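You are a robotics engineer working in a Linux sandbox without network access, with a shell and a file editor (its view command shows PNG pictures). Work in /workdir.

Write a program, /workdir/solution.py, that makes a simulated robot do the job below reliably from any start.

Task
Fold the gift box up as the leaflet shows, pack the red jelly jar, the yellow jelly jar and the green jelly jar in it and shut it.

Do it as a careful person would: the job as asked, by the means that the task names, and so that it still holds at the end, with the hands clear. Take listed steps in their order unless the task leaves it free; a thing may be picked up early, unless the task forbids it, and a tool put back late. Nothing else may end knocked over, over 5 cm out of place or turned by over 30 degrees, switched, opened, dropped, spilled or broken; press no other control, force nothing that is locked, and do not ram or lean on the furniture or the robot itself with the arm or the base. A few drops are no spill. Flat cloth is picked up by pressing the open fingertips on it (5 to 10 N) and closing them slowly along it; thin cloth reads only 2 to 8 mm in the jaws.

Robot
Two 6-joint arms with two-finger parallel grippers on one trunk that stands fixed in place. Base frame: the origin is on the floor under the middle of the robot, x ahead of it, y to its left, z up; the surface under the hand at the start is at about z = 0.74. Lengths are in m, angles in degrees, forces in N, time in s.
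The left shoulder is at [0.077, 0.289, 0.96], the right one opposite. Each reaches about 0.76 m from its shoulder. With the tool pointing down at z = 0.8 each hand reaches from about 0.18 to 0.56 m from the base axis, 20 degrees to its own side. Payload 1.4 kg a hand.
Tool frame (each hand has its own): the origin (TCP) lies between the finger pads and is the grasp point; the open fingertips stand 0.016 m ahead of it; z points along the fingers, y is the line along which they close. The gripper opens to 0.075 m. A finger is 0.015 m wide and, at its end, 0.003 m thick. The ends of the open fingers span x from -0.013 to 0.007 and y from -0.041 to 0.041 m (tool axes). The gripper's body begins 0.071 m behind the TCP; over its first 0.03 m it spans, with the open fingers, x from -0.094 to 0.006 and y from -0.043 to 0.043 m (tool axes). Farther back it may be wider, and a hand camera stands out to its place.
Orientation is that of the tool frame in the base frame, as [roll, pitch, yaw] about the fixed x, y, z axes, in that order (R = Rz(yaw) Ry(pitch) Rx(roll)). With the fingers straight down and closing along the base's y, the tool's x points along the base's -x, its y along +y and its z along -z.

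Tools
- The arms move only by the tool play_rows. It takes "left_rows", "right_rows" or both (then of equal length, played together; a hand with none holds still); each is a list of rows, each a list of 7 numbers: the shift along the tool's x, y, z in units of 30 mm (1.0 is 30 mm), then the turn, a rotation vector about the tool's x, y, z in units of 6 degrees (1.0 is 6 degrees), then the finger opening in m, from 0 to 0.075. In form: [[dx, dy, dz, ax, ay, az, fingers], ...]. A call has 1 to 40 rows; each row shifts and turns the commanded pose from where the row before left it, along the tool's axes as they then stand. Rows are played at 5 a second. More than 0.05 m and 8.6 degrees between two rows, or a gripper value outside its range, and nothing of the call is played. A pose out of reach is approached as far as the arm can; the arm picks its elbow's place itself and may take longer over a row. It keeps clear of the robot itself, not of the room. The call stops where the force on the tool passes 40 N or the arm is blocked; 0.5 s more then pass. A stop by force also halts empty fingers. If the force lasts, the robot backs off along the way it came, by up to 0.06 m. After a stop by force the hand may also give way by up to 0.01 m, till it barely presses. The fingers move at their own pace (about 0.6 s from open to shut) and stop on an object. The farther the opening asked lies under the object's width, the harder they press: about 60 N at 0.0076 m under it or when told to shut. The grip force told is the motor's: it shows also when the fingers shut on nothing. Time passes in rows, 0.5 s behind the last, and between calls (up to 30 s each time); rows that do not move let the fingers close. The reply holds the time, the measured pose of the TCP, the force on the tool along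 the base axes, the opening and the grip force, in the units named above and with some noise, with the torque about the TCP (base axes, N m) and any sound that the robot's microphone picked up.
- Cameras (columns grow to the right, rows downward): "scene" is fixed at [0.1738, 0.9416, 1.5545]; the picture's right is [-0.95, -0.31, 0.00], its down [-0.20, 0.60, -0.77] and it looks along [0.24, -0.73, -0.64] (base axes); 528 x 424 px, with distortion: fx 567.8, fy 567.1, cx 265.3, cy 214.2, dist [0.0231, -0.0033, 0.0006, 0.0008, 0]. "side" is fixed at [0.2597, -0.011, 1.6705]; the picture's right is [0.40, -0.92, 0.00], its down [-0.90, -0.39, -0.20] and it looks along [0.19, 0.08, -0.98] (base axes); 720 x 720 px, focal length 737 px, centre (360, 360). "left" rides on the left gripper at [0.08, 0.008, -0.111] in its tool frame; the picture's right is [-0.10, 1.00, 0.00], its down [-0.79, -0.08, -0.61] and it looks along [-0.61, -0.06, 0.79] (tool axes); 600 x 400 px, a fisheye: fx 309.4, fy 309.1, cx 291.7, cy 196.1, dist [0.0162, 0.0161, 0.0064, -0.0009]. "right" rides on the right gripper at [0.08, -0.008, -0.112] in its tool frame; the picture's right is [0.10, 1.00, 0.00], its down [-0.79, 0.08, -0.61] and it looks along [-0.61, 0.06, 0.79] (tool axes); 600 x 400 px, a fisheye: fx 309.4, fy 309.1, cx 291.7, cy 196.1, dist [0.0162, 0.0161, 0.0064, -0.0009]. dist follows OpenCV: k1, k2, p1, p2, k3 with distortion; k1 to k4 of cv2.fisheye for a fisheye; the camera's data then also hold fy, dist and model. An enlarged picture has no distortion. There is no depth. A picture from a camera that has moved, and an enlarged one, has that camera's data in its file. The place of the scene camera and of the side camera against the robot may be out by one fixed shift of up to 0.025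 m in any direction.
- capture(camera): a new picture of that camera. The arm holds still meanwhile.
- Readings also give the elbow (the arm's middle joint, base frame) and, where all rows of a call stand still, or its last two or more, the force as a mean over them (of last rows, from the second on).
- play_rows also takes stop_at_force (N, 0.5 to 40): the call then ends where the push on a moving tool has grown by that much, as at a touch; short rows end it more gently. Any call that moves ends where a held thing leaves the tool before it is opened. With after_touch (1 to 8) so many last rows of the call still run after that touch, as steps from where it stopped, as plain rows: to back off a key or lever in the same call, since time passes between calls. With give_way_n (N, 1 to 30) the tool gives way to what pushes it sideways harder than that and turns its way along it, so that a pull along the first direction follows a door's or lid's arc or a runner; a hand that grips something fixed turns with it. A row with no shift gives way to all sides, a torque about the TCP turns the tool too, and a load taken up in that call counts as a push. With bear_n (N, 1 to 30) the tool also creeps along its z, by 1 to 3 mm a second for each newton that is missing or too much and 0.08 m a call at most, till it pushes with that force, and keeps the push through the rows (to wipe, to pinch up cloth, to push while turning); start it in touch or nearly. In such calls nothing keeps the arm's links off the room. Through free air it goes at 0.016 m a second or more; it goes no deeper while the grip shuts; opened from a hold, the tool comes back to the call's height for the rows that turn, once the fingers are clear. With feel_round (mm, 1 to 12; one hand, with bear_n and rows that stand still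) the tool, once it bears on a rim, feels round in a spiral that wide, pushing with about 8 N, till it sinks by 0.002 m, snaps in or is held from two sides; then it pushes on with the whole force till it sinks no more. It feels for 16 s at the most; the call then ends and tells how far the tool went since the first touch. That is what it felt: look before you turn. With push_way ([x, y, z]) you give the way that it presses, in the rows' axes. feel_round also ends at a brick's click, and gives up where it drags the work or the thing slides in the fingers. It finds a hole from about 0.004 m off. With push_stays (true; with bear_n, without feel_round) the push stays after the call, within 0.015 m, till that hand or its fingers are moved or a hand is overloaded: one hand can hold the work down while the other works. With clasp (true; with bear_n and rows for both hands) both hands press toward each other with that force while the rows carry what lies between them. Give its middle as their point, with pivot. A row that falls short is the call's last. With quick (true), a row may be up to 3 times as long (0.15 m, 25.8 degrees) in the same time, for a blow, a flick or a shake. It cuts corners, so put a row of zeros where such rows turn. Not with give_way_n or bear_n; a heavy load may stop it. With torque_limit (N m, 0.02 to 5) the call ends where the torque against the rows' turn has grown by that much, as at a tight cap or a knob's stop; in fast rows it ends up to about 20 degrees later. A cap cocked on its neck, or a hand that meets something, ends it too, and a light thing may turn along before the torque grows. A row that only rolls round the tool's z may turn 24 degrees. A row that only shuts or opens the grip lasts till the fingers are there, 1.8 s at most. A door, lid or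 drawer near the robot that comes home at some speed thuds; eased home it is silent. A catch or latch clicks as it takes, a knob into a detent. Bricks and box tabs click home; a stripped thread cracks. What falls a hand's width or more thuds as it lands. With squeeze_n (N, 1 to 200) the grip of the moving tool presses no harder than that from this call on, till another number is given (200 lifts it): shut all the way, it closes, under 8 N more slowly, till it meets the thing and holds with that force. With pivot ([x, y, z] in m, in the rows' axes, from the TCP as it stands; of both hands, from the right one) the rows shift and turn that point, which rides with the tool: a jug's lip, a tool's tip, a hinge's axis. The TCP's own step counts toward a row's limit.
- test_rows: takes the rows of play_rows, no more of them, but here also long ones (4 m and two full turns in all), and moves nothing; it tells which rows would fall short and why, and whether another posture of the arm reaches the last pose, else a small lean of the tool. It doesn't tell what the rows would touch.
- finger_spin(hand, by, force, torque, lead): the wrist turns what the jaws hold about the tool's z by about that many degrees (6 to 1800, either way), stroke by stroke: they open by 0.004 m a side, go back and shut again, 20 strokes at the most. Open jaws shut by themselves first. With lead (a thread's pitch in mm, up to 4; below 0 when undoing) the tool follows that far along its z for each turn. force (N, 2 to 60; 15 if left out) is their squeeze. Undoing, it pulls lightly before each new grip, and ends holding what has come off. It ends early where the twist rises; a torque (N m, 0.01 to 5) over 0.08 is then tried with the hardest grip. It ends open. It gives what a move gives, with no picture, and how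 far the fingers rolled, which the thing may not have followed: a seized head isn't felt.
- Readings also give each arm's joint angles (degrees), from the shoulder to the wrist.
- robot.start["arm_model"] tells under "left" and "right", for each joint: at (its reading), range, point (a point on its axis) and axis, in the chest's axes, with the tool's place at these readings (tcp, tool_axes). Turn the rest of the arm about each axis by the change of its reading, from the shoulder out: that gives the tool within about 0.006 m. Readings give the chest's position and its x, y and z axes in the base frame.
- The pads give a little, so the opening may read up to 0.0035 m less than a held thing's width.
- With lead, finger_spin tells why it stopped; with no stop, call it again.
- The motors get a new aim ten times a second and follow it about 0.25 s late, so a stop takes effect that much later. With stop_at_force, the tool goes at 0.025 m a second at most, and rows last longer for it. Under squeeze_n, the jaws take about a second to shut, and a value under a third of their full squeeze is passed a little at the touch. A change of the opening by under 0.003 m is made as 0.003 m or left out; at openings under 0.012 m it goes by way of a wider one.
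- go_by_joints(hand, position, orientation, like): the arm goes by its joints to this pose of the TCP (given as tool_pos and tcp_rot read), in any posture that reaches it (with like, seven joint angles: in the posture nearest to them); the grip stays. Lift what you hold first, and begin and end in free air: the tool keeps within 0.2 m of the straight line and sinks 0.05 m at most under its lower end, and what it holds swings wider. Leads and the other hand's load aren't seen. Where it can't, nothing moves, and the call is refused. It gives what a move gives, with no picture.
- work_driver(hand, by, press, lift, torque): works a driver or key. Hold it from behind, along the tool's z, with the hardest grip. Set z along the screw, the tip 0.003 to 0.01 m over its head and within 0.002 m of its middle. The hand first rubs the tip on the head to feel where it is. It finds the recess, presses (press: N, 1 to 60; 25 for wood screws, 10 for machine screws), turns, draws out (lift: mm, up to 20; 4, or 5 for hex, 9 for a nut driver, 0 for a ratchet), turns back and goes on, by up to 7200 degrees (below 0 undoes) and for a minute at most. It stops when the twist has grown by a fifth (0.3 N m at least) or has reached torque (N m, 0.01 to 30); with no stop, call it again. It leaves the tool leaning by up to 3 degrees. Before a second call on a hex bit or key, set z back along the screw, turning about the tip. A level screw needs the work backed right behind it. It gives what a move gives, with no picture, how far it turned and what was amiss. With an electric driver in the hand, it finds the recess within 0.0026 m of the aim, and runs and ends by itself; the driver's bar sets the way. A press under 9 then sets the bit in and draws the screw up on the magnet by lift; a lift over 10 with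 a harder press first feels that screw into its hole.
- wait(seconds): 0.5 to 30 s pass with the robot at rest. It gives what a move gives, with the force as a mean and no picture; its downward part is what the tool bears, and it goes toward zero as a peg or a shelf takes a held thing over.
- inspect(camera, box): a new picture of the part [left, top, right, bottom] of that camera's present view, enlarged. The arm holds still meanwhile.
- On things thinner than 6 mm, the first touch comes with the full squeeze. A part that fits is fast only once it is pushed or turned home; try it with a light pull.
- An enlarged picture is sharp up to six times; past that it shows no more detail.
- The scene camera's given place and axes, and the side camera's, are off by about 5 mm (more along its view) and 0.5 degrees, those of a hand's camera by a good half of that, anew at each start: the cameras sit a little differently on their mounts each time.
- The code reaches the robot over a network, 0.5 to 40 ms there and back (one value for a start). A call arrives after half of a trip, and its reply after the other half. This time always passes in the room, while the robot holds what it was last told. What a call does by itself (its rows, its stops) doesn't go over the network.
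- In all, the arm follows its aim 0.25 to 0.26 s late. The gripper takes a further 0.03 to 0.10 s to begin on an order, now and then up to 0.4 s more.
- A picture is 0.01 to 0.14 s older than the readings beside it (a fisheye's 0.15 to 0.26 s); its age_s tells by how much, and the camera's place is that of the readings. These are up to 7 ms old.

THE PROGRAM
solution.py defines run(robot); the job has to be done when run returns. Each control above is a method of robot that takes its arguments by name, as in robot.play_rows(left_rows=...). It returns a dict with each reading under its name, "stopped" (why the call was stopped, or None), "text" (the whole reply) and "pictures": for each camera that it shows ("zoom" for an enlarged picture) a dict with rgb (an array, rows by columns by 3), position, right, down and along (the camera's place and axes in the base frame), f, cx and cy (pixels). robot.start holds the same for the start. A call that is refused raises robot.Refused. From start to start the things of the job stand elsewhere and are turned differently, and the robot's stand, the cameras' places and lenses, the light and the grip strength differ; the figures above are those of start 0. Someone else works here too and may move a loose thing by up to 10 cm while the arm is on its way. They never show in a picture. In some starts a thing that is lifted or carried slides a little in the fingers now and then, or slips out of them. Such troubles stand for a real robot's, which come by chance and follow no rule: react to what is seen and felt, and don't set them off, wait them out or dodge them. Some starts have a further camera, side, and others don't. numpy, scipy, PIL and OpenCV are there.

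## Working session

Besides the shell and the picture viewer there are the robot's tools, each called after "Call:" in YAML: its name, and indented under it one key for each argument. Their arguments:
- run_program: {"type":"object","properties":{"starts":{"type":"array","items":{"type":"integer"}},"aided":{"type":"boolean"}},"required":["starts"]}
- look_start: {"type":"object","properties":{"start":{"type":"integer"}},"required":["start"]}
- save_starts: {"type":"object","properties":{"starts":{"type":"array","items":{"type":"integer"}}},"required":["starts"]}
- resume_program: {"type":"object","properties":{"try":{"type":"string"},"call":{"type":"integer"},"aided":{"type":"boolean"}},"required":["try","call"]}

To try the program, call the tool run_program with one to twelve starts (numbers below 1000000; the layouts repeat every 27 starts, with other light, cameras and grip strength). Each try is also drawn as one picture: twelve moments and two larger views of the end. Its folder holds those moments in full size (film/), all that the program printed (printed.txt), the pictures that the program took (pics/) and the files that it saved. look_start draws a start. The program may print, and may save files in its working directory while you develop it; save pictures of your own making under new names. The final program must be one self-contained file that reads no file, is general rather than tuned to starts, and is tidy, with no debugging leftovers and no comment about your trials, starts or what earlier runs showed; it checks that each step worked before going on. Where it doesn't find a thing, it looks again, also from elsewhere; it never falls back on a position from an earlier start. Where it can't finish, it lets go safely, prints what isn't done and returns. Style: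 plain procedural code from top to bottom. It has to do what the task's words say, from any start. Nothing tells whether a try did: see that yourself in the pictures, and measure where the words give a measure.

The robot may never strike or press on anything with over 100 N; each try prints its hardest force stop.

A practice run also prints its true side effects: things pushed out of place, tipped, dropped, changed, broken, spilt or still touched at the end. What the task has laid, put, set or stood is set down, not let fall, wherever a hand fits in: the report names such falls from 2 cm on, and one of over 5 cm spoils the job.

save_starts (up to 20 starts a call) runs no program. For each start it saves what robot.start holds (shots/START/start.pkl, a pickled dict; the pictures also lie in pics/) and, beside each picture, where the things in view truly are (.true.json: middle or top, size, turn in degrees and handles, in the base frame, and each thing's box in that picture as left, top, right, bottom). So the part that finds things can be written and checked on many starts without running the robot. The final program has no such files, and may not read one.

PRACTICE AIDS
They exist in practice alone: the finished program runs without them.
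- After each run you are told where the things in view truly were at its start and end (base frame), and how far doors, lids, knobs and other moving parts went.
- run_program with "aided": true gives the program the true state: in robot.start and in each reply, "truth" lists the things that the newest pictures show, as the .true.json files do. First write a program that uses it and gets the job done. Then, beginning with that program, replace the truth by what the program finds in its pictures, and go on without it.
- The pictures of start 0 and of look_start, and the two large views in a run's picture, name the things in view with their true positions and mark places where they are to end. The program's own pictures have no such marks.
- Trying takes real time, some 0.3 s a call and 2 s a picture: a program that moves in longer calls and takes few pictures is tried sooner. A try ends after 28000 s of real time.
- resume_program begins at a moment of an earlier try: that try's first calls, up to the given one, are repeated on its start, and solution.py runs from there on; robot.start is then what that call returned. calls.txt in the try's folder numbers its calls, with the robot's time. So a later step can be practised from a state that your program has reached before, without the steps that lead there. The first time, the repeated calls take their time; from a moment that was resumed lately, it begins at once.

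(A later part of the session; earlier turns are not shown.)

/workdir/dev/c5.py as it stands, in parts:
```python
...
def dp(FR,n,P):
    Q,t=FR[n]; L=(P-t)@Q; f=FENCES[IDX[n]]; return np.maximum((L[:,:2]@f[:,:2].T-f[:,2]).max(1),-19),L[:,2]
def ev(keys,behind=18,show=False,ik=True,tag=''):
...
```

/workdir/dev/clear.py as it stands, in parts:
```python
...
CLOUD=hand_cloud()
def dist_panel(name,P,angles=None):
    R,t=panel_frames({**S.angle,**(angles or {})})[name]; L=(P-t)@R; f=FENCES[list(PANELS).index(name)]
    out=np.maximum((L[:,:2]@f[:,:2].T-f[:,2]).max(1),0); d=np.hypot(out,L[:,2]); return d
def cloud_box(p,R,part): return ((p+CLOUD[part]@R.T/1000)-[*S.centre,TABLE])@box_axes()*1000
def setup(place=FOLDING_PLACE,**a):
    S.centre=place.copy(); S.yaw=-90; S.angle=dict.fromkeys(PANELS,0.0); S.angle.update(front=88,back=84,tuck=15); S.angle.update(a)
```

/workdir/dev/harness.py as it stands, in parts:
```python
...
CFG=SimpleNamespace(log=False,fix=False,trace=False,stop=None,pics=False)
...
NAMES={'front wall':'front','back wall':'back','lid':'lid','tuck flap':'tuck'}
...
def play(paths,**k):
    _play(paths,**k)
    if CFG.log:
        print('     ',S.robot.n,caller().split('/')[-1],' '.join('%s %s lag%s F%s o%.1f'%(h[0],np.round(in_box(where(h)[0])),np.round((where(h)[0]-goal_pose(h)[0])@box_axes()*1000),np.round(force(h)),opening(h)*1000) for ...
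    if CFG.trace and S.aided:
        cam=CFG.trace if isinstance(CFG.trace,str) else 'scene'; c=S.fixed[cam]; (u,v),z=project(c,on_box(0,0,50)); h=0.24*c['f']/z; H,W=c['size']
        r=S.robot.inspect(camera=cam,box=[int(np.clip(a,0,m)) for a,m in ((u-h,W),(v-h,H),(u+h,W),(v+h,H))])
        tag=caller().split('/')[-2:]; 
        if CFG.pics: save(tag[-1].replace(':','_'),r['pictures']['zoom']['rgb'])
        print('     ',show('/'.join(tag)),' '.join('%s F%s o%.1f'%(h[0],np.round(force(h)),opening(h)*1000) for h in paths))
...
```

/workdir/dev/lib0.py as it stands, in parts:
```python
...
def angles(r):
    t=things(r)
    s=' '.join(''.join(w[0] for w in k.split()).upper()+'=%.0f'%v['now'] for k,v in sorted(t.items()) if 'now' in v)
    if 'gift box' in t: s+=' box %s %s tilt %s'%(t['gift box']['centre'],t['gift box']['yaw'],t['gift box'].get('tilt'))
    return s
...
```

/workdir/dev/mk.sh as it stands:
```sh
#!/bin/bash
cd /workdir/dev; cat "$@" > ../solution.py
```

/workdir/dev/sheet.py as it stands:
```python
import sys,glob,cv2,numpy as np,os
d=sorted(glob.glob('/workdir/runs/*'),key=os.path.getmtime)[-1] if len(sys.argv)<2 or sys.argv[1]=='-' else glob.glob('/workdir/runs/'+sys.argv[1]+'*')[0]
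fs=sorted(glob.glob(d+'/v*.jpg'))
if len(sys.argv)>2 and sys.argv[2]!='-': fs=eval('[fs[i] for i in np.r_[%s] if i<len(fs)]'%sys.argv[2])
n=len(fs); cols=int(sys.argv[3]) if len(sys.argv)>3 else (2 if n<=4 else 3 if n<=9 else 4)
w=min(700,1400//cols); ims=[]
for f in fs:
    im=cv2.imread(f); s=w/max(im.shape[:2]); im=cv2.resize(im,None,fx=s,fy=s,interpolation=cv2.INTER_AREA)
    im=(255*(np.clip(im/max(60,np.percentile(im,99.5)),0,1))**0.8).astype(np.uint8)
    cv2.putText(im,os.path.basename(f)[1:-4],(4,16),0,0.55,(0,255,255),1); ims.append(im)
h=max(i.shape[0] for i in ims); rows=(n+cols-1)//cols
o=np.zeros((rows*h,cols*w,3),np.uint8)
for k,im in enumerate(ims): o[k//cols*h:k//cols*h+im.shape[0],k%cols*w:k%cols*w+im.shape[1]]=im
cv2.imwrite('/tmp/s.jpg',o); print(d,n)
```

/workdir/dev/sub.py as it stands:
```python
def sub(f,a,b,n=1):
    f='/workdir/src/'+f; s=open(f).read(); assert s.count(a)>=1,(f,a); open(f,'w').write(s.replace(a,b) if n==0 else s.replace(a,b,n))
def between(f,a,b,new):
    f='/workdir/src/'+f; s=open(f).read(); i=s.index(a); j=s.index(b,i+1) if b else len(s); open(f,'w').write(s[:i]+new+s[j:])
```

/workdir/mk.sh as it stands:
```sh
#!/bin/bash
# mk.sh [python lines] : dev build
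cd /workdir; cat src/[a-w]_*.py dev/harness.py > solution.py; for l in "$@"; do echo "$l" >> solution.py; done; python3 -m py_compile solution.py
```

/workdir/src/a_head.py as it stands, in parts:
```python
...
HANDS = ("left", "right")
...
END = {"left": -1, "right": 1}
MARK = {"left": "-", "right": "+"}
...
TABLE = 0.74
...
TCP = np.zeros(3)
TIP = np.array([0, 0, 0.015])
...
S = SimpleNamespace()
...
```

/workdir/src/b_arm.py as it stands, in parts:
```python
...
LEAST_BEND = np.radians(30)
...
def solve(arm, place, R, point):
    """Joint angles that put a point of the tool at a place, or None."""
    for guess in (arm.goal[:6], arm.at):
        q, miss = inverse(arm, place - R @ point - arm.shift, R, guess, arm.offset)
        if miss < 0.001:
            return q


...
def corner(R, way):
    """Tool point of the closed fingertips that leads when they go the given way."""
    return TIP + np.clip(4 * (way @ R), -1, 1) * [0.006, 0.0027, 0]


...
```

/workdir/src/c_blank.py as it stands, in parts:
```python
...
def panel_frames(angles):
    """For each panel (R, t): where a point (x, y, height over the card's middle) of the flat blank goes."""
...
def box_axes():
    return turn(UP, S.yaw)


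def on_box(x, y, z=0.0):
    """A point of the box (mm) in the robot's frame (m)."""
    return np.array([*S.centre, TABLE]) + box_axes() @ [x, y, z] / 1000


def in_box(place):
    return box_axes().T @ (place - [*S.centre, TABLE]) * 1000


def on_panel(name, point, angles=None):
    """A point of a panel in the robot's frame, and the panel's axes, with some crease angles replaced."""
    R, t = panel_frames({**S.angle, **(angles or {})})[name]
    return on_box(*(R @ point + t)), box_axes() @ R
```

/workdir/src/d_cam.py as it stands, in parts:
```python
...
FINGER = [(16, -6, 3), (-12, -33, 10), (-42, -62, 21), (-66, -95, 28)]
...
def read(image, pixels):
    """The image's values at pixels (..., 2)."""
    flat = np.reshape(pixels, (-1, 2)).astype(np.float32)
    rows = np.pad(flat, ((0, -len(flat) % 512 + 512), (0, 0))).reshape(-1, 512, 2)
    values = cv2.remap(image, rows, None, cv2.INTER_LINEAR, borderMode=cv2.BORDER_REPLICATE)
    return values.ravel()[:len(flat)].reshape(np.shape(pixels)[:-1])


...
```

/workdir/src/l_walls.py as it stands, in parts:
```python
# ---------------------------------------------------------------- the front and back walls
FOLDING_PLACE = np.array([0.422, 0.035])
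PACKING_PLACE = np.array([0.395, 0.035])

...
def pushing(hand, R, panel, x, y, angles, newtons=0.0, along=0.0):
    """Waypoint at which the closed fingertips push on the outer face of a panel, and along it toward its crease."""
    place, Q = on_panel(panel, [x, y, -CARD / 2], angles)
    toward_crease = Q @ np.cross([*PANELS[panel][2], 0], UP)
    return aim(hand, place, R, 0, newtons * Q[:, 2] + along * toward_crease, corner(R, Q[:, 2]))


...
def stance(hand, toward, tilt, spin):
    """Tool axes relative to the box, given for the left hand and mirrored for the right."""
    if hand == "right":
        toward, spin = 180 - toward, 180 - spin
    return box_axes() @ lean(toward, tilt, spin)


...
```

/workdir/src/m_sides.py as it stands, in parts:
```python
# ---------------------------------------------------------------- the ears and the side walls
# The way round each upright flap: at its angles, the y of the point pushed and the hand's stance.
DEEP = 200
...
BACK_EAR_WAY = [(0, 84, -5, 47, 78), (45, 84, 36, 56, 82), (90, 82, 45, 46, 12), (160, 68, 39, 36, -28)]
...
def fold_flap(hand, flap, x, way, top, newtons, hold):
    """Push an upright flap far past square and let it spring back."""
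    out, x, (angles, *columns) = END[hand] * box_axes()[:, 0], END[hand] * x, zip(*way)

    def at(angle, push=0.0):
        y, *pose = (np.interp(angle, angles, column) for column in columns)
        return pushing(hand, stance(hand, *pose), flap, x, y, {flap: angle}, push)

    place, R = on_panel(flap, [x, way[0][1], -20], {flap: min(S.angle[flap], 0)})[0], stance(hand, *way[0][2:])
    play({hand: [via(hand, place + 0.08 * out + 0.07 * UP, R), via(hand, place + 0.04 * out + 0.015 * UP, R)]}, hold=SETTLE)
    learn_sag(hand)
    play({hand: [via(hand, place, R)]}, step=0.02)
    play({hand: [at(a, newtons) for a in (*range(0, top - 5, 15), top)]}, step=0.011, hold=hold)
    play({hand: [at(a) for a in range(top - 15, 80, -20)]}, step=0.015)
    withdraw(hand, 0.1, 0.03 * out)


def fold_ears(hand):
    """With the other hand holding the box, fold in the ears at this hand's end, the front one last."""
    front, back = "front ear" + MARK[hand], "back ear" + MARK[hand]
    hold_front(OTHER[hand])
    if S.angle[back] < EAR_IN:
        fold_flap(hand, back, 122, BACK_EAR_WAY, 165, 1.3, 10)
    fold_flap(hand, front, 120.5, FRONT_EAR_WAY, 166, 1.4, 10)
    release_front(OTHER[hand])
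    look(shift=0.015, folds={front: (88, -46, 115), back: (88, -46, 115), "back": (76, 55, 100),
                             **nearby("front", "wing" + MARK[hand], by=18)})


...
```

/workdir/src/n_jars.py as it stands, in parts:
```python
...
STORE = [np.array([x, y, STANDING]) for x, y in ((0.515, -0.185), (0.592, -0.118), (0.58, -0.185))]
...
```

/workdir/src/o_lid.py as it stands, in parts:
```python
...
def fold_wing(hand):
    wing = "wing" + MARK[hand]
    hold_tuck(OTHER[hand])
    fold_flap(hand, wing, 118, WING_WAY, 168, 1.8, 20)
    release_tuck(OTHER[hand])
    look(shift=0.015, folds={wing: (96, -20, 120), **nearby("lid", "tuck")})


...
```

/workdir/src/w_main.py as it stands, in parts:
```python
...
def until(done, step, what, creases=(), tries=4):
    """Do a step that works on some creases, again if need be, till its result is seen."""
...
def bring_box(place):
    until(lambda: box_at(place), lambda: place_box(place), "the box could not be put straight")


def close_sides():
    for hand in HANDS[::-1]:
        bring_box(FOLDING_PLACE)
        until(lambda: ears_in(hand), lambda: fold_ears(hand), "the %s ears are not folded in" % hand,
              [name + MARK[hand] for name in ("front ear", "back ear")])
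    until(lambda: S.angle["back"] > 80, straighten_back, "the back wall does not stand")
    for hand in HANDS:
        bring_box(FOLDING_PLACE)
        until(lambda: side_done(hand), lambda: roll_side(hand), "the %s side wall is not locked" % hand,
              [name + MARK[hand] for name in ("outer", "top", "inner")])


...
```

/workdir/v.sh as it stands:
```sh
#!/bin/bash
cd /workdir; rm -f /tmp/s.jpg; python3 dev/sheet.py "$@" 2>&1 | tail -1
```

View /tmp/s.jpg

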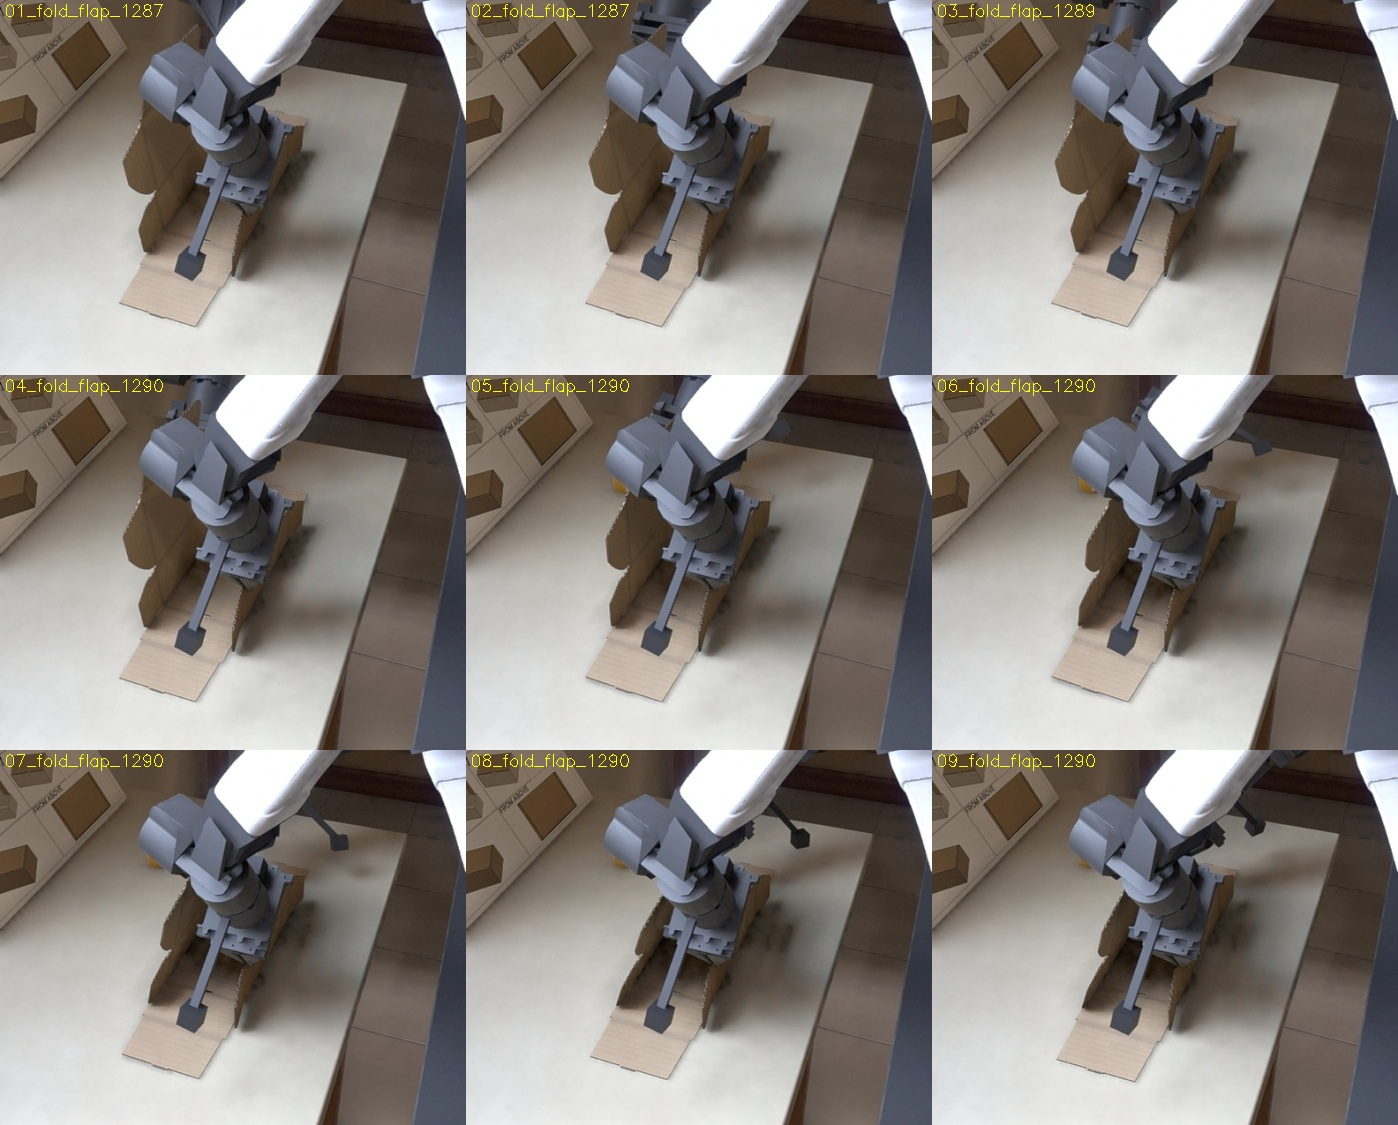

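```bash
cd /workdir && cat > /tmp/t.py <<'EOF'
__name__='x'; exec(open('/workdir/dev/c5.py').read())
print(FINGER)
K=[(a,122,y,*s) for a,y,*s in BACK_EAR_WAY]
for bk in (83,92):
    setup(back=bk); ev(K,20,True,tag='bk%d'%bk)
setup(back=83)
for a in (0,15,30,45):
    y,*st=[np.interp(a,np.array(BACK_EAR_WAY)[:,0],c) for c in np.array(BACK_EAR_WAY).T[1:]]
    R=stance('right',*st); place,Q=on_panel('back ear+',[122,y,-1],{'back ear+':a}); p=place-R@corner(R,Q[:,2])
    print(a,in_box(place),'\n',box_axes().T@R)
    for part in CLOUD:
        P=cloud_box(p,R,part); d=dist_panel('wing+',P); i=d.argmin(); print('   ',part,'%.0f'%d[i],CLOUD[part][i],P[i].round())
EOF
python3 /tmp/t.py
```

```text
[(16, -6, 3), (-12, -33, 10), (-42, -62, 21), (-66, -95, 28)]
bk83 [[0, 122, 84, -5, 47, 78], [45, 122, 84, 36, 56, 82], [90, 122, 82, 45, 46, 12], [160, 122, 68, 39, 36, -28]]
   self        [31 12  2  0  0  0  0 -1  0  2  2  0  5  6]
   wing+       [53 18 17 17 18 19 18 19 22 25 37 38 27 18]
   lid         [79 40 38 38 38 37 36 34 32 34 36 40 31 18]
   back        [73 35 32 33 32 31 30 29 28 30 30 29 20 11]
   front       [99 99 99 99 99 97 82 57 37 28 23 16 10 11]
   front ear+  [99 99 99 99 90 79 69 57 40 24 18 11 10 13]
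   fe86        [99 79 70 68 62 57 51 40 28 21 14  7  6  7]
   jar         [16 10 12 12 13 19 27 47 69 78 97 91 69 65]
   room        [21 29 31 32 38 37 39 44 40 37 36 38 43 31]
bk92 [[0, 122, 84, -5, 47, 78], [45, 122, 84, 36, 56, 82], [90, 122, 82, 45, 46, 12], [160, 122, 68, 39, 36, -28]]
   self        [31 14  4  1  1  1  0  0  1  2  2  0  3  4]
   wing+       [54 23 19 19 20 19 17 17  6  9 26 27 15  4]
   lid         [79 40 38 38 38 37 35 33 30 30 26 33 23  4]
   back        [73 35 32 32 32 31 30 28 26 30 29 29 20 10]
   front       [99 99 99 99 99 93 78 53 36 26 20 14  7  8]
   front ear+  [99 99 99 99 90 79 69 55 37 22 17 10  5 10]
   fe86        [98 74 65 63 58 52 46 36 25 18 10  1  2  5]
   jar         [21 14 14 13 14 19 27 47 70 80 97 94 70 66]
   room        [22 30 33 33 38 37 39 43 39 36 35 37 42 31]
0 [122.     56.014  33.432] 
 [[ 0.169 -0.664 -0.729]
 [-0.982 -0.18  -0.064]
 [-0.089  0.726 -0.682]]
    finger 24 [  0.357  21.881 -50.   ] [156.  62.  92.]
    plate 17 [-11.353  46.    -66.   ] [149.  70. 122.]
    cam 108 [  74.   12. -107.] [216.  -5. 117.]
    body 44 [-10.667  32.    -90.   ] [176.  74. 128.]
15 [121.117  47.375  34.493] 
 [[ 0.068 -0.65  -0.757]
 [-0.965 -0.236  0.115]
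 [-0.254  0.723 -0.643]]
    finger 27 [-22.269  14.795 -46.   ] [158.  65.  90.]
    plate 18 [-35.824  46.    -66.   ] [151.  68. 128.]
    cam 125 [  74.   12. -107.] [212. -35. 102.]
    body 46 [-32.  32. -90.] [179.  65. 133.]
30 [118.012  39.256  35.49 ] 
 [[-0.031 -0.673 -0.739]
 [-0.907 -0.291  0.303]
 [-0.419  0.68  -0.602]]
    finger 24 [-27.214   3.     -6.   ] [134.  63.  62.]
    plate 18 [-66.412  46.    -66.   ] [151.  68. 144.]
    cam 142 [  74.   12. -107.] [200. -62.  87.]
    body 55 [-32.  32. -90.] [177.  33. 135.]
45 [112.895  32.212  36.355] 
 [[-0.109 -0.734 -0.671]
 [-0.81  -0.326  0.487]
 [-0.576  0.596 -0.559]]
    finger 19 [-50.4   3.  -30. ] [149.  56.  94.]
    plate 26 [-84.765  33.733 -66.   ] [154.  56. 152.]
    cam 158 [  74.   12. -107.] [181. -85.  71.]
    body 72 [-32.  32. -90.] [166.   2. 134.]
```

```bash
cd /workdir && sed -i 's/(u,v),z=project(c,on_box(0,0,50)); h=0.24\*c/(u,v),z=project(c,on_box(*getattr(CFG,"at",(0,0,50)))); h=getattr(CFG,"half",0.24)*c/' dev/harness.py && cat > dev/x7.py <<'EOF'
_ff=fold_flap
def fold_flap(hand,flap,*a):
    global play
    p0=play
    def stepwise(paths,**k):
        for i,w in enumerate(paths[hand]):
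            p0({hand:[w]},**{**k,'hold':0})
            if S.robot.n>n0+NMAX: print(' '*2100); raise SystemExit
    n0=S.robot.n; CFG.trace=True; CFG.pics=True; CFG.log=True; play=stepwise
    try: _ff(hand,flap,*a)
    finally: play=p0
    print(' '*2100); raise SystemExit
NMAX=15
CFG.at=(-130,50,80); CFG.half=0.12
_fe=fold_ears
def fold_ears(hand): _fe('left')
EOF
./mk.sh "$(cat dev/x7.py)"
```

```text
(no output)
```

Call:
resume_program:
  try: "104_start7"
  call: 283
  aided: true

```text
start 7: the program ran to its end; ended at 524 s after 21 calls; force stops 0; side effects: gift front is still touched; gift left dust is still touched; gift left back ear is still touched; picture: runs/106_start7/film.png
truly, at the start (base frame, m): gift box middle [0.503, 0.073, 0.741], turned 0.0 degrees; red jelly jar middle [0.437, -0.158, 0.761], turned -177.0 degrees; gift box inside top [0.503, 0.077, 0.742], turned 0.0 degrees; yellow jelly jar middle [0.372, -0.193, 0.761], turned -75.0 degrees; green jelly jar middle [0.565, -0.156, 0.761], turned 11.0 degrees; gift box left inner wall middle [0.321, 0.073, 0.741], turned to -0.0 degrees (shut 90.0, open 0.0); gift box left wall top middle [0.352, 0.073, 0.741], turned to -0.0 degrees (shut 90.0, open 0.0); gift box left outer wall middle [0.383, 0.073, 0.741], turned to 0.0 degrees (shut 90.0, open 0.0); gift box left back ear middle [0.393, 0.151, 0.741], turned to -0.0 degrees (shut 90.0, open 0.0); gift box left front ear middle [0.392, -0.005, 0.741], turned to -0.0 degrees (shut 90.0, open 0.0); gift box left lid wing middle [0.4, 0.233, 0.741], turned to -0.0 degrees (shut 90.0, open 0.0); gift box front wall middle [0.503, -0.007, 0.741], turned to -0.0 degrees (shut 90.0, open 0.0); gift box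 back wall middle [0.503, 0.153, 0.741], turned to 0.0 degrees (shut 90.0, open 0.0); gift box lid middle [0.504, 0.232, 0.741], turned to -0.0 degrees (shut 90.0, open 0.0); gift box tuck flap middle [0.504, 0.307, 0.741], turned to 0.0 degrees (shut 90.0, open 0.0); gift box right front ear middle [0.614, -0.006, 0.741], turned to -0.0 degrees (shut 90.0, open 0.0)
truly, at the end (base frame, m): gift box middle [0.422, 0.035, 0.742], turned -91.0 degrees; red jelly jar middle [0.516, -0.189, 0.761], turned 177.0 degrees; gift box inside top [0.426, 0.035, 0.743], turned -91.0 degrees; yellow jelly jar middle [0.593, -0.119, 0.761], turned -91.0 degrees; green jelly jar middle [0.582, -0.19, 0.761], turned 7.0 degrees; gift box left back ear middle [0.463, 0.144, 0.768], turned to 16.3 degrees (shut 90.0, open 0.0); gift box right front ear middle [0.365, -0.074, 0.768], turned to -9.5 degrees (shut 90.0, open 0.0); gift box left outer wall middle [0.425, 0.155, 0.742], turned to -2.5 degrees (shut 90.0, open 0.0); gift box left wall top middle [0.426, 0.186, 0.741], turned to 1.5 degrees (shut 90.0, open 0.0); gift box left lid wing middle [0.45, 0.137, 0.849], turned to 0.6 degrees (shut 90.0, open 0.0); gift box front wall middle [0.371, 0.036, 0.771], turned to 91.4 degrees (shut 90.0, open 0.0); gift box left inner wall middle [0.426, 0.217, 0.741], turned to 0.4 degrees (shut 90.0, open 0.0); gift box right outer wall middle [0.419, -0.085, 0.741], turned to 0.7 degrees (shut 90.0, open 0.0); gift box left front ear middle [0.37, 0.147, 0.771], turned to -9.5 degrees (shut 90.0, open 0.0); gift box right lid wing middle [0.444, -0.071, 0.847], turned to 0.1 degrees (shut 90.0, open 0.0); gift box right back ear middle [0.463, -0.077, 0.767], turned to -0.8 degrees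 (shut 90.0, open 0.0)
truly, parts that move: gift box left inner wall turns from 90 (shut) to 0 (open) degrees: -0 at the start, -0 to 0.4 on the way, 0.4 at the end; gift box left wall top turns from 90 (shut) to 0 (open) degrees: -0 at the start, -0 to 1.5 on the way, 1.5 at the end; gift box left outer wall turns from 90 (shut) to 0 (open) degrees: 0 at the start, -2.5 to 0.1 on the way, -2.5 at the end; gift box left back ear turns from 90 (shut) to 0 (open) degrees: -0 at the start, -0.8 to 16.4 on the way, 16.3 at the end; gift box left front ear turns from 90 (shut) to 0 (open) degrees: -0 at the start, -9.5 to -0 on the way, -9.5 at the end; gift box left lid wing turns from 90 (shut) to 0 (open) degrees: -0 at the start, -0 to 0.6 on the way, 0.6 at the end; gift box front wall turns from 90 (shut) to 0 (open) degrees: -0 at the start, -0 to 91.4 on the way, 91.4 at the end; gift box back wall turns from 90 (shut) to 0 (open) degrees: 0 at the start, 0 to 82.7 on the way, 82 at the end
 l F[ 2.  1. -1.] o0.0
      301 fold_flap:1290 l [-119.   44.   38.] lag[-6. 11.  0.] F[ 2.  3. -1.] o0.0
      fold_flap:1968/fold_flap:1290 bk=98 bkE-=16 | c [421.  41.] -90.2 TILT 1 l F[ 2.  3. -1.] o0.0
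      303 fold_flap:1290 l [-115.   41.   40.] lag[-11.  15.   3.] F[ 3.  6. -0.] o0.0
      fold_flap:1968/fold_flap:1290 bk=104 outer-=-2 | c [420.  39.] -91.3 TILT 1 l F[ 3.  6. -0.] o0.0
```

```bash
cd /workdir && cut -c1-150 runs/106_start7/printed.txt | head -40; ./v.sh 106_start7 2:8 3
```

```text
resumed 104_start7_283 503.4_276.5_398.6_993.3_267.8_-400.1_990.7 503.4_276.4_398.4_993.2_267.8_-400.1_990.7
      289 fold_flap:1287 l [-201.   77.  103.] lag[1. 1. 2.] F[-2. -1.  0.] o0.0
      fold_flap:1968/fold_flap:1287 fr=90 | c [422.  42.] -90.1 l F[-2. -1.  0.] o0.0
      291 fold_flap:1287 l [-161.   75.   43.] lag[ 0. -1. -4.] F[ 1.  1. -1.] o0.0
      fold_flap:1968/fold_flap:1287  | c [422.  42.] -90.0 l F[ 1.  1. -1.] o0.0
      293 fold_flap:1289 l [-121.   77.   33.] lag[0. 1. 2.] F[ 2.  1. -0.] o0.0
      fold_flap:1968/fold_flap:1289  | c [422.  42.] -90.0 l F[ 2.  1. -0.] o0.0
      295 fold_flap:1290 l [-121.   59.   35.] lag[1. 1. 2.] F[ 2.  1. -1.] o0.0
      fold_flap:1968/fold_flap:1290 bkE-=2 | c [422.  42.] -90.0 l F[ 2.  1. -1.] o0.0
      297 fold_flap:1290 l [-123.   54.   36.] lag[-2.  5.  1.] F[ 1.  1. -1.] o0.0
      fold_flap:1968/fold_flap:1290 bk=88 bkE-=8 | c [422.  42.] -89.9 l F[ 1.  1. -1.] o0.0
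      299 fold_flap:1290 l [-121.   45.   37.] lag[-3.  5.  0.] F[ 2.  1. -1.] o0.0
      fold_flap:1968/fold_flap:1290 bk=96 bkE-=13 | c [421.  42.] -90.0 TILT 1 l F[ 2.  1. -1.] o0.0
      301 fold_flap:1290 l [-119.   44.   38.] lag[-6. 11.  0.] F[ 2.  3. -1.] o0.0
      fold_flap:1968/fold_flap:1290 bk=98 bkE-=16 | c [421.  41.] -90.2 TILT 1 l F[ 2.  3. -1.] o0.0
      303 fold_flap:1290 l [-115.   41.   40.] lag[-11.  15.   3.] F[ 3.  6. -0.] o0.0
      fold_flap:1968/fold_flap:1290 bk=104 outer-=-2 | c [420.  39.] -91.3 TILT 1 l F[ 3.  6. -0.] o0.0
                                                                                                                                                      
/workdir/runs/106_start7 6
```

View /tmp/s.jpg

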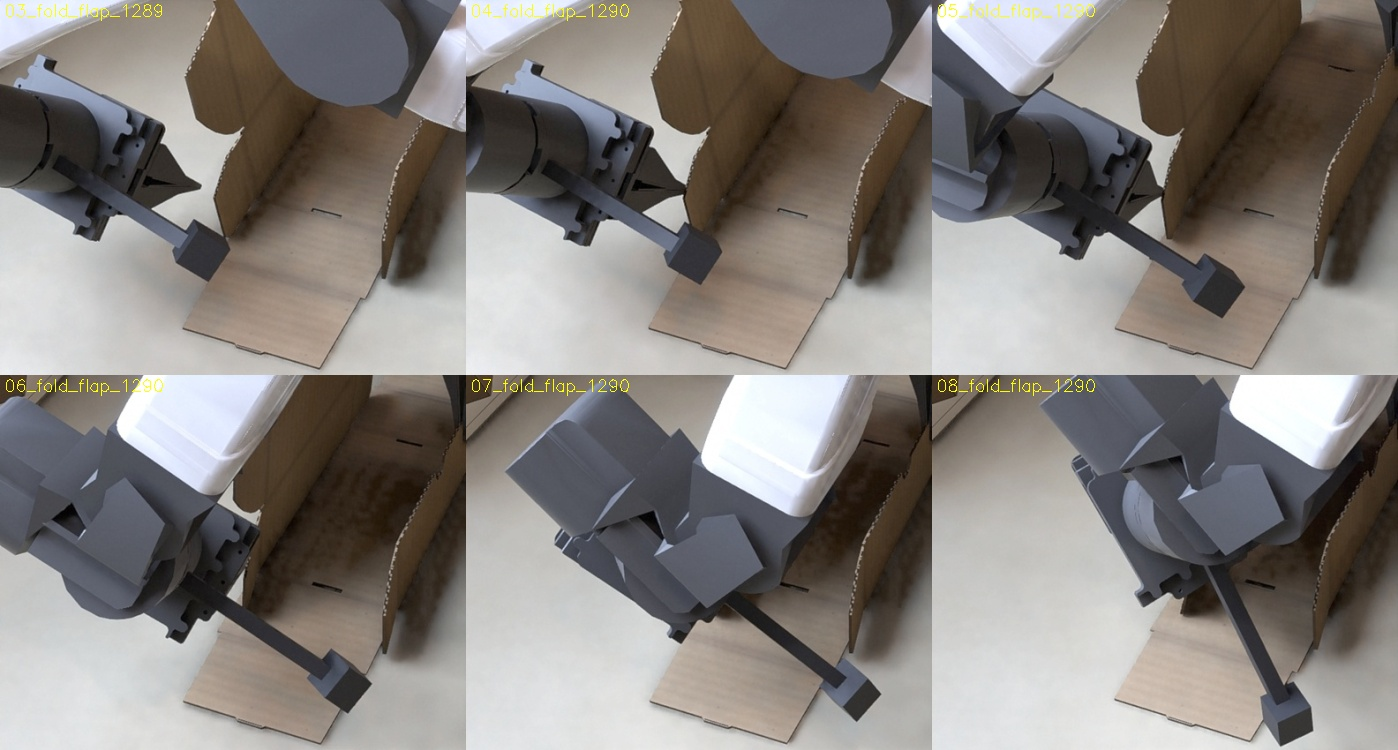

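```bash
cd /workdir && cat > dev/c9.py <<'EOF'
import sys
__name__='x'; exec(open('/workdir/dev/c5.py').read())
FI=CLOUD['finger']; PL=np.vstack([CLOUD['plate'][::2],CLOUD['cam'][::2],CLOUD['body'][::3]]); ALL=np.vstack([FI,PL]); NF=len(FI); SHAFT=FI[:,2]<4
A=(0,50,95,160); NAMES=['self','wing','lid','back','front','fear','jar','table','room']; WANT=np.array([2,18,14,8,10,8,18,14,10.])
def cases():
    out=[(0,0,-20,40,10,0),(0,0,-20,0,0,0),(0,0,-10,0,0,0)]
    for a,lags in ((0,[0]),(20,[0,12]),(35,[0,21]),(50,[0,30]),(65,[0,25]),(80,[0,20]),(95,[0,18]),(115,[0,15]),(140,[0,15]),(163,[0])):
        out+=[(a,a-l,-1,0,0,1 if l and a<=65 else 0.3*(a<120)*(l>0)) for l in lags]
    return out
CASES=cases()
def ev2(K,x=124,show=False,ik=True):
    K=np.array(K,float).reshape(4,4); rows=[]; J=np.array([in_box(j)[:2] for j in STORE]); bk0=S.angle['back']
    for a,act,off,dx,dz,load in CASES:
        y,*st=[np.interp(a,A,c) for c in K.T]
        ang={**S.angle,'back':bk0+load*16*(y-51)/33-(6 if a>120 else 0)}; room=[30]
        for hand in (HANDS if ik and a==act and off>-15 and a in(0,50,95,163) else HANDS[1:]):
            R=stance(hand,*st); e=END[hand]; fl='back ear'+MARK[hand]; FR=panel_frames({**ang,fl:act}); RR,t=FR[fl]
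            place=on_box(*(RR@[e*x,y,off]+t+[e*dx,0,dz])); p=place-R@(corner(R,box_axes()@RR[:,2]) if off>-5 else TIP)
            if ik and a==act and off>-15 and a in(0,50,95,163):
                q=solve(S.arm[hand],p,R,TCP); room.append(-10 if q is None else np.degrees(min((q-S.arm[hand].range[:,0]).min(),(S.arm[hand].range[:,1]-q).min(),q[2]-LEAST_BEND)))
        P=((p+ALL@R.T/1000)-[*S.centre,TABLE])@box_axes()*1000
        o,h=dp(FR,'back ear+',P[:NF]); ear=np.maximum(o,-h)[SHAFT].min()
        cj=min(np.hypot(np.maximum(np.hypot(*(P[:,:2]-j).T)-20,0),np.maximum(P[:,2]-42,0)).min() for j in J)
        rows.append([ear]+[np.hypot(np.maximum(o,0),h).min() for o,h in [dp(FR,n,P) for n in O]]+[cj,min(P[NF:,2].min(),P[:NF,2].min()+7),min(room)])
    rows=np.array(rows).T
    if show:
        print(np.int32(np.round(K)).tolist()); print('   cmd   ',np.array(CASES)[:,0].astype(int)); print('   act   ',np.array(CASES)[:,1].astype(int))
        for n,r in zip(NAMES,rows):
            if r.min()<25: print('   %-6s'%n,np.int32(np.round(np.minimum(r,99))))
    return rows
def cost(v,x=124):
    K=v.reshape(4,4); r=ev2(K,x); d=np.maximum(WANT[:,None]-r,0)/np.array([2,8,8,6,8,8,8,6,6.])[:,None]
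    return (d**2).sum()+2e-4*(np.diff(K[:,1:],axis=0)**2).sum()+2e-3*(np.diff(K[:,0])**2).sum()+(np.maximum(65-K[:,0],0)**2).sum()+0.02*(np.maximum(K[:2,0]-68,0)**2).sum()
if len(sys.argv)>1:
    seed=int(sys.argv[1]); rng=np.random.default_rng(seed); setup(np.array([0.422,float(sys.argv[2])]),back=83,**{'front ear+':-9,'front ear-':-9})
    m=np.array([[66,-5,50,78],[66,10,54,78],[68,42,48,20],[68,39,36,-28.]]).ravel(); sg=np.tile([2,10,5,20.],4)
    for g in range(36):
        X=m+sg*rng.normal(size=(40,16)); c=np.array([cost(v) for v in X]); E=X[c.argsort()[:9]]; sg=0.75*sg+0.25*np.sqrt(((E-m)**2).mean(0)); m=E.mean(0)
    print(sys.argv[1:],'%.2f'%cost(m)); ev2(m,show=True)
EOF
nproc; export OMP_NUM_THREADS=1; time (for a in "0 0.035" "1 0.075" "2 0.075"; do python3 dev/c9.py $a > "/tmp/o_${a// /_}.txt" & done; wait); cat /tmp/o_*.txt
```

```text
2
['0', '0.035'] 13.64
[[78, -19, 31, 93], [78, 23, 55, 84], [78, 43, 58, 88], [76, 58, 44, 23]]
   cmd    [  0   0   0   0  20  20  35  35  50  50  65  65  80  80  95  95 115 115 140 140 163]
   act    [  0   0   0   0  20   8  35  14  50  20  65  40  80  60  95  77 115 100 140 125 163]
   self   [28 15  5  2  2  3  2  2  3 -1  4  1  5  2  7  4  6  6  5  3  7]
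   wing   [37 19  9  6  9 14 16 19 19 25 18 21 20 20 25 22 18 18 31 35 30]
   back   [73 35 32 32 33 33 30 34 29 34 27 31 26 28 27 27 29 31 22 26 12]
   front  [99 99 99 99 99 99 91 98 73 87 58 68 48 50 33 40 18 18 15 17  8]
   fear   [99 99 99 99 99 99 81 81 63 67 57 59 45 49 28 37 20 18 16 17 14]
   jar    [20 15 14 14 16 15 16 12 25 17 37 28 49 43 62 58 92 90 99 99 99]
   table  [40 30 31 31 32 32 33 30 34 29 35 28 35 33 32 31 21 20 29 31 26]
   room   [30 30 13 16 30 30 30 30 30 30 30 30 30 30 30 30 30 30 30 30 30]
['1', '0.075'] 4.96
[[74, -15, 46, 57], [71, 10, 60, 71], [76, 51, 55, 63], [67, 47, 40, 19]]
   cmd    [  0   0   0   0  20  20  35  35  50  50  65  65  80  80  95  95 115 115 140 140 163]
   act    [  0   0   0   0  20   8  35  14  50  20  65  40  80  60  95  77 115 100 140 125 163]
   self   [29 12  2  0  2  2  3  2  5  1  5  2  5  1  5  3  3  2  4  2  7]
   wing   [55 21 16 14 16 26 18 29 20 33 14 16 25 18 31 27 21 17 34 36 27]
   lid    [79 43 39 37 35 37 33 38 33 38 32 34 34 32 38 37 35 36 31 35 25]
   back   [74 38 33 31 29 32 28 32 27 32 26 29 29 28 32 31 29 31 23 27 12]
   front  [99 99 99 99 99 99 90 99 82 96 60 73 31 42 17 19 12 13 10 12 13]
   fear   [99 99 99 99 98 99 89 97 76 89 55 64 32 42 13 17 13 11 11 13 12]
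   jar    [13 15 18 20 20 17 24 16 28 14 58 45 89 79 99 99 99 99 99 99 99]
   table  [35 25 26 27 27 25 27 24 27 23 25 20 17 18 13 14 24 22 23 25 18]
   room   [30 30 10 11 30 30 30 30 26 30 30 30 30 30 28 30 30 30 30 30 30]
['2', '0.075'] 4.46
[[73, -16, 45, 59], [72, 10, 60, 74], [73, 49, 59, 89], [70, 55, 42, 38]]
   cmd    [  0   0   0   0  20  20  35  35  50  50  65  65  80  80  95  95 115 115 140 140 163]
   act    [  0   0   0   0  20   8  35  14  50  20  65  40  80  60  95  77 115 100 140 125 163]
   self   [29 12  3  0  2  2  3  2  5  1  5  2  6  2  6  3  7  6  5  4  5]
   wing   [55 21 16 14 16 25 18 28 20 33 18 25 23 22 31 29 23 23 22 27 25]
   lid    [79 43 39 37 35 38 33 38 33 38 32 35 32 33 33 33 34 35 27 35 17]
   back   [74 38 34 32 29 32 28 32 27 33 27 30 26 29 27 28 30 31 21 26 11]
   front  [99 99 99 99 99 99 90 99 82 96 65 78 41 51 25 31 14 14 16 17 12]
   fear   [99 99 99 99 98 99 89 98 76 89 55 64 37 42 23 29 15 15 13 18 19]
   jar    [13 13 16 17 21 18 24 16 28 14 46 33 66 56 88 81 99 99 99 99 99]
   table  [34 24 25 26 26 25 27 24 27 24 29 24 26 24 20 20 16 16 24 26 20]
   room   [30 30  9 10 30 30 30 30 27 30 30 30 30 30 30 30 30 30 30 30 30]
real	2m9.095s
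user	3m38.410s
sys	0m0.396s
```

```bash
cd /workdir && grep -n "fold_flap" src_bak4/o_lid.py && cat > /tmp/e.py <<'EOF'
exec(open('/workdir/dev/sub.py').read())
between('m_sides.py','# The way round each','    place, R = on_panel(flap','''# The way round each upright flap: at its angles, the push, the y of the point pushed and the hand's stance.
FRONT_EAR_WAY = [(0, 1.4, -83, 0, 38, 0), (166, 1.4, -83, 0, 38, 0)]
BACK_EAR_WAY = [(0, 2.6, 73, -15, 47, 60), (50, 2.6, 72, 10, 59, 72), (95, 1.6, 73, 49, 56, 76), (165, 1.4, 70, 52, 41, 28)]
WING_WAY = [(0, 1.8, 172, 10, 56, 0), (45, 1.8, 172, 17, 56, -3), (105, 1.8, 162, 26, 55, -8), (168, 1.8, 162, 30, 55, -10)]
DEEP = 200


def fold_flap(hand, flap, x, way, hold):
    """Push an upright flap far past square and let it spring back."""
    out, x, (angles, *columns) = END[hand] * box_axes()[:, 0], END[hand] * x, zip(*way)

    def at(angle, pushed):
        newtons, y, *pose = (np.interp(angle, angles, column) for column in columns)
        return pushing(hand, stance(hand, *pose), flap, x, y, {flap: angle}, newtons * pushed)

''')
sub('m_sides.py','''    place, R = on_panel(flap, [x, way[0][1], -20], {flap: min(S.angle[flap], 0)})[0], stance(hand, *way[0][2:])''','''    top, R = angles[-1], stance(hand, *way[0][3:])
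    place = on_panel(flap, [x, way[0][2], -20], {flap: min(S.angle[flap], 0)})[0]''')
sub('m_sides.py','[at(a, newtons) for a in','[at(a, True) for a in')
sub('m_sides.py','[at(a) for a in range(top - 15, 80, -20)]','[at(a, False) for a in range(top - 15, 80, -20)]')
sub('m_sides.py','back, 122, BACK_EAR_WAY, 165, 1.3, 10)','back, 123, BACK_EAR_WAY, 10)')
sub('m_sides.py','FRONT_EAR_WAY, 166, 1.4, 10)','FRONT_EAR_WAY, 10)')
sub('o_lid.py','WING_WAY, 168, 1.8, 20)','WING_WAY, 20)')
sub('l_walls.py','FOLDING_PLACE = np.array([0.422, 0.035])','FOLDING_PLACE = np.array([0.422, 0.035])\nEAR_PLACES = {"left": FOLDING_PLACE, "right": np.array([0.412, 0.085])}')
sub('w_main.py','''        bring_box(FOLDING_PLACE)
        until(lambda: ears_in''','''        bring_box(EAR_PLACES[hand])
        until(lambda: ears_in''')
EOF
python3 /tmp/e.py; sed -n 1,32p src/m_sides.py; sed -i 's/^NMAX=15/NMAX=60; CFG.pics=False/; s/CFG.pics=True; //; s/^def fold_ears(hand): _fe(.left.)//; s/^CFG.at=.*//' dev/x7.py; ./mk.sh "$(cat dev/x7.py)"
```

```text
29:    fold_flap(hand, wing, 118, (172, 162), [(10, 56, 0), (30, 55, -10)], 168, 1.8, 20)

# ---------------------------------------------------------------- the ears and the side walls
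# The way round each upright flap: at its angles, the push, the y of the point pushed and the hand's stance.
FRONT_EAR_WAY = [(0, 1.4, -83, 0, 38, 0), (166, 1.4, -83, 0, 38, 0)]
BACK_EAR_WAY = [(0, 2.6, 73, -15, 47, 60), (50, 2.6, 72, 10, 59, 72), (95, 1.6, 73, 49, 56, 76), (165, 1.4, 70, 52, 41, 28)]
WING_WAY = [(0, 1.8, 172, 10, 56, 0), (45, 1.8, 172, 17, 56, -3), (105, 1.8, 162, 26, 55, -8), (168, 1.8, 162, 30, 55, -10)]
DEEP = 200


def fold_flap(hand, flap, x, way, hold):
    """Push an upright flap far past square and let it spring back."""
    out, x, (angles, *columns) = END[hand] * box_axes()[:, 0], END[hand] * x, zip(*way)

    def at(angle, pushed):
        newtons, y, *pose = (np.interp(angle, angles, column) for column in columns)
        return pushing(hand, stance(hand, *pose), flap, x, y, {flap: angle}, newtons * pushed)

    top, R = angles[-1], stance(hand, *way[0][3:])
    place = on_panel(flap, [x, way[0][2], -20], {flap: min(S.angle[flap], 0)})[0]
    play({hand: [via(hand, place + 0.08 * out + 0.07 * UP, R), via(hand, place + 0.04 * out + 0.015 * UP, R)]}, hold=SETTLE)
    learn_sag(hand)
    play({hand: [via(hand, place, R)]}, step=0.02)
    play({hand: [at(a, True) for a in (*range(0, top - 5, 15), top)]}, step=0.011, hold=hold)
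    play({hand: [at(a, False) for a in range(top - 15, 80, -20)]}, step=0.015)
    withdraw(hand, 0.1, 0.03 * out)


def fold_ears(hand):
    """With the other hand holding the box, fold in the ears at this hand's end, the front one last."""
    front, back = "front ear" + MARK[hand], "back ear" + MARK[hand]
    hold_front(OTHER[hand])
    if S.angle[back] < EAR_IN:
```

Call:
resume_program:
  try: "104_start7"
  call: 283
  aided: true

```text
start 7: the program ran to its end; ended at 562 s after 60 calls; force stops 0; side effects: gift front is still touched; picture: runs/107_start7/film.png
truly, at the start (base frame, m): gift box middle [0.503, 0.073, 0.741], turned 0.0 degrees; red jelly jar middle [0.437, -0.158, 0.761], turned -177.0 degrees; gift box inside top [0.503, 0.077, 0.742], turned 0.0 degrees; yellow jelly jar middle [0.372, -0.193, 0.761], turned -75.0 degrees; green jelly jar middle [0.565, -0.156, 0.761], turned 11.0 degrees; gift box left inner wall middle [0.321, 0.073, 0.741], turned to -0.0 degrees (shut 90.0, open 0.0); gift box left wall top middle [0.352, 0.073, 0.741], turned to -0.0 degrees (shut 90.0, open 0.0); gift box left outer wall middle [0.383, 0.073, 0.741], turned to 0.0 degrees (shut 90.0, open 0.0); gift box left back ear middle [0.393, 0.151, 0.741], turned to -0.0 degrees (shut 90.0, open 0.0); gift box left front ear middle [0.392, -0.005, 0.741], turned to -0.0 degrees (shut 90.0, open 0.0); gift box left lid wing middle [0.4, 0.233, 0.741], turned to -0.0 degrees (shut 90.0, open 0.0); gift box front wall middle [0.503, -0.007, 0.741], turned to -0.0 degrees (shut 90.0, open 0.0); gift box back wall middle [0.503, 0.153, 0.741], turned to 0.0 degrees (shut 90.0, open 0.0); gift box lid middle [0.504, 0.232, 0.741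], turned to -0.0 degrees (shut 90.0, open 0.0); gift box tuck flap middle [0.504, 0.307, 0.741], turned to 0.0 degrees (shut 90.0, open 0.0); gift box right front ear middle [0.614, -0.006, 0.741], turned to -0.0 degrees (shut 90.0, open 0.0)
truly, at the end (base frame, m): gift box middle [0.418, 0.085, 0.741], turned -90.0 degrees; red jelly jar middle [0.516, -0.189, 0.761], turned 177.0 degrees; gift box inside top [0.422, 0.085, 0.742], turned -90.0 degrees; yellow jelly jar middle [0.593, -0.119, 0.761], turned -91.0 degrees; green jelly jar middle [0.582, -0.19, 0.761], turned 7.0 degrees; gift box left front ear middle [0.364, 0.195, 0.768], turned to -9.5 degrees (shut 90.0, open 0.0); gift box front wall middle [0.367, 0.085, 0.77], turned to 90.1 degrees (shut 90.0, open 0.0); gift box left outer wall middle [0.418, 0.205, 0.741], turned to 0.0 degrees (shut 90.0, open 0.0); gift box right inner wall middle [0.418, -0.097, 0.741], turned to -0.0 degrees (shut 90.0, open 0.0); gift box right front ear middle [0.364, -0.025, 0.768], turned to -9.5 degrees (shut 90.0, open 0.0); gift box right wall top middle [0.418, -0.066, 0.741], turned to 0.0 degrees (shut 90.0, open 0.0); gift box left wall top middle [0.418, 0.236, 0.741], turned to 0.0 degrees (shut 90.0, open 0.0); gift box left back ear middle [0.48, 0.196, 0.766], turned to -0.8 degrees (shut 90.0, open 0.0); gift box right outer wall middle [0.418, -0.035, 0.741], turned to 0.0 degrees (shut 90.0, open 0.0); gift box back wall middle [0.481, 0.085, 0.768], turned to 67.1 degrees (shut 90.0, open 0.0); gift box left inner wall middle [0.418, 0.267, 0.741], turned to -0.0 degrees (shut 90.0, open 0.0)
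truly, parts that move: gift box left inner wall turns from 90 (shut) to 0 (open) degrees: -0 at the start, -0 to -0 on the way, -0 at the end; gift box left wall top turns from 90 (shut) to 0 (open) degrees: -0 at the start, -0 to -0 on the way, 0 at the end; gift box left outer wall turns from 90 (shut) to 0 (open) degrees: 0 at the start, 0 to 0.1 on the way, 0 at the end; gift box left back ear turns from 90 (shut) to 0 (open) degrees: -0 at the start, -0.8 to -0 on the way, -0.8 at the end; gift box left front ear turns from 90 (shut) to 0 (open) degrees: -0 at the start, -9.5 to -0 on the way, -9.5 at the end; gift box left lid wing turns from 90 (shut) to 0 (open) degrees: -0 at the start, -0 to 0.3 on the way, 0.3 at the end; gift box front wall turns from 90 (shut) to 0 (open) degrees: -0 at the start, -0 to 92.2 on the way, 90.1 at the end; gift box back wall turns from 90 (shut) to 0 (open) degrees: 0 at the start, 0 to 82.7 on the way, 67.1 at the end
d_flap:1970/fold_flap:1293 bkE+=83 | c [417.  90.] -89.6 r F[0. 0. 1.] o0.0
      340 withdraw:300 r [123.  -9.  52.] lag[ 2. -1. -2.] F[ 0.  0. -2.] o0.0
      fold_flap:1294/withdraw:300 bkE+=81 | c [417.  90.] -89.5 r F[ 0.  0. -2.] o0.0
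      342 withdraw:300 r [183. -36.  80.] lag[ 3.  1. -2.] F[ 0.  1. -1.] o0.0
      fold_flap:1294/withdraw:300  | c [416.  89.] -89.7 r F[ 0.  1. -1.] o0.0
```

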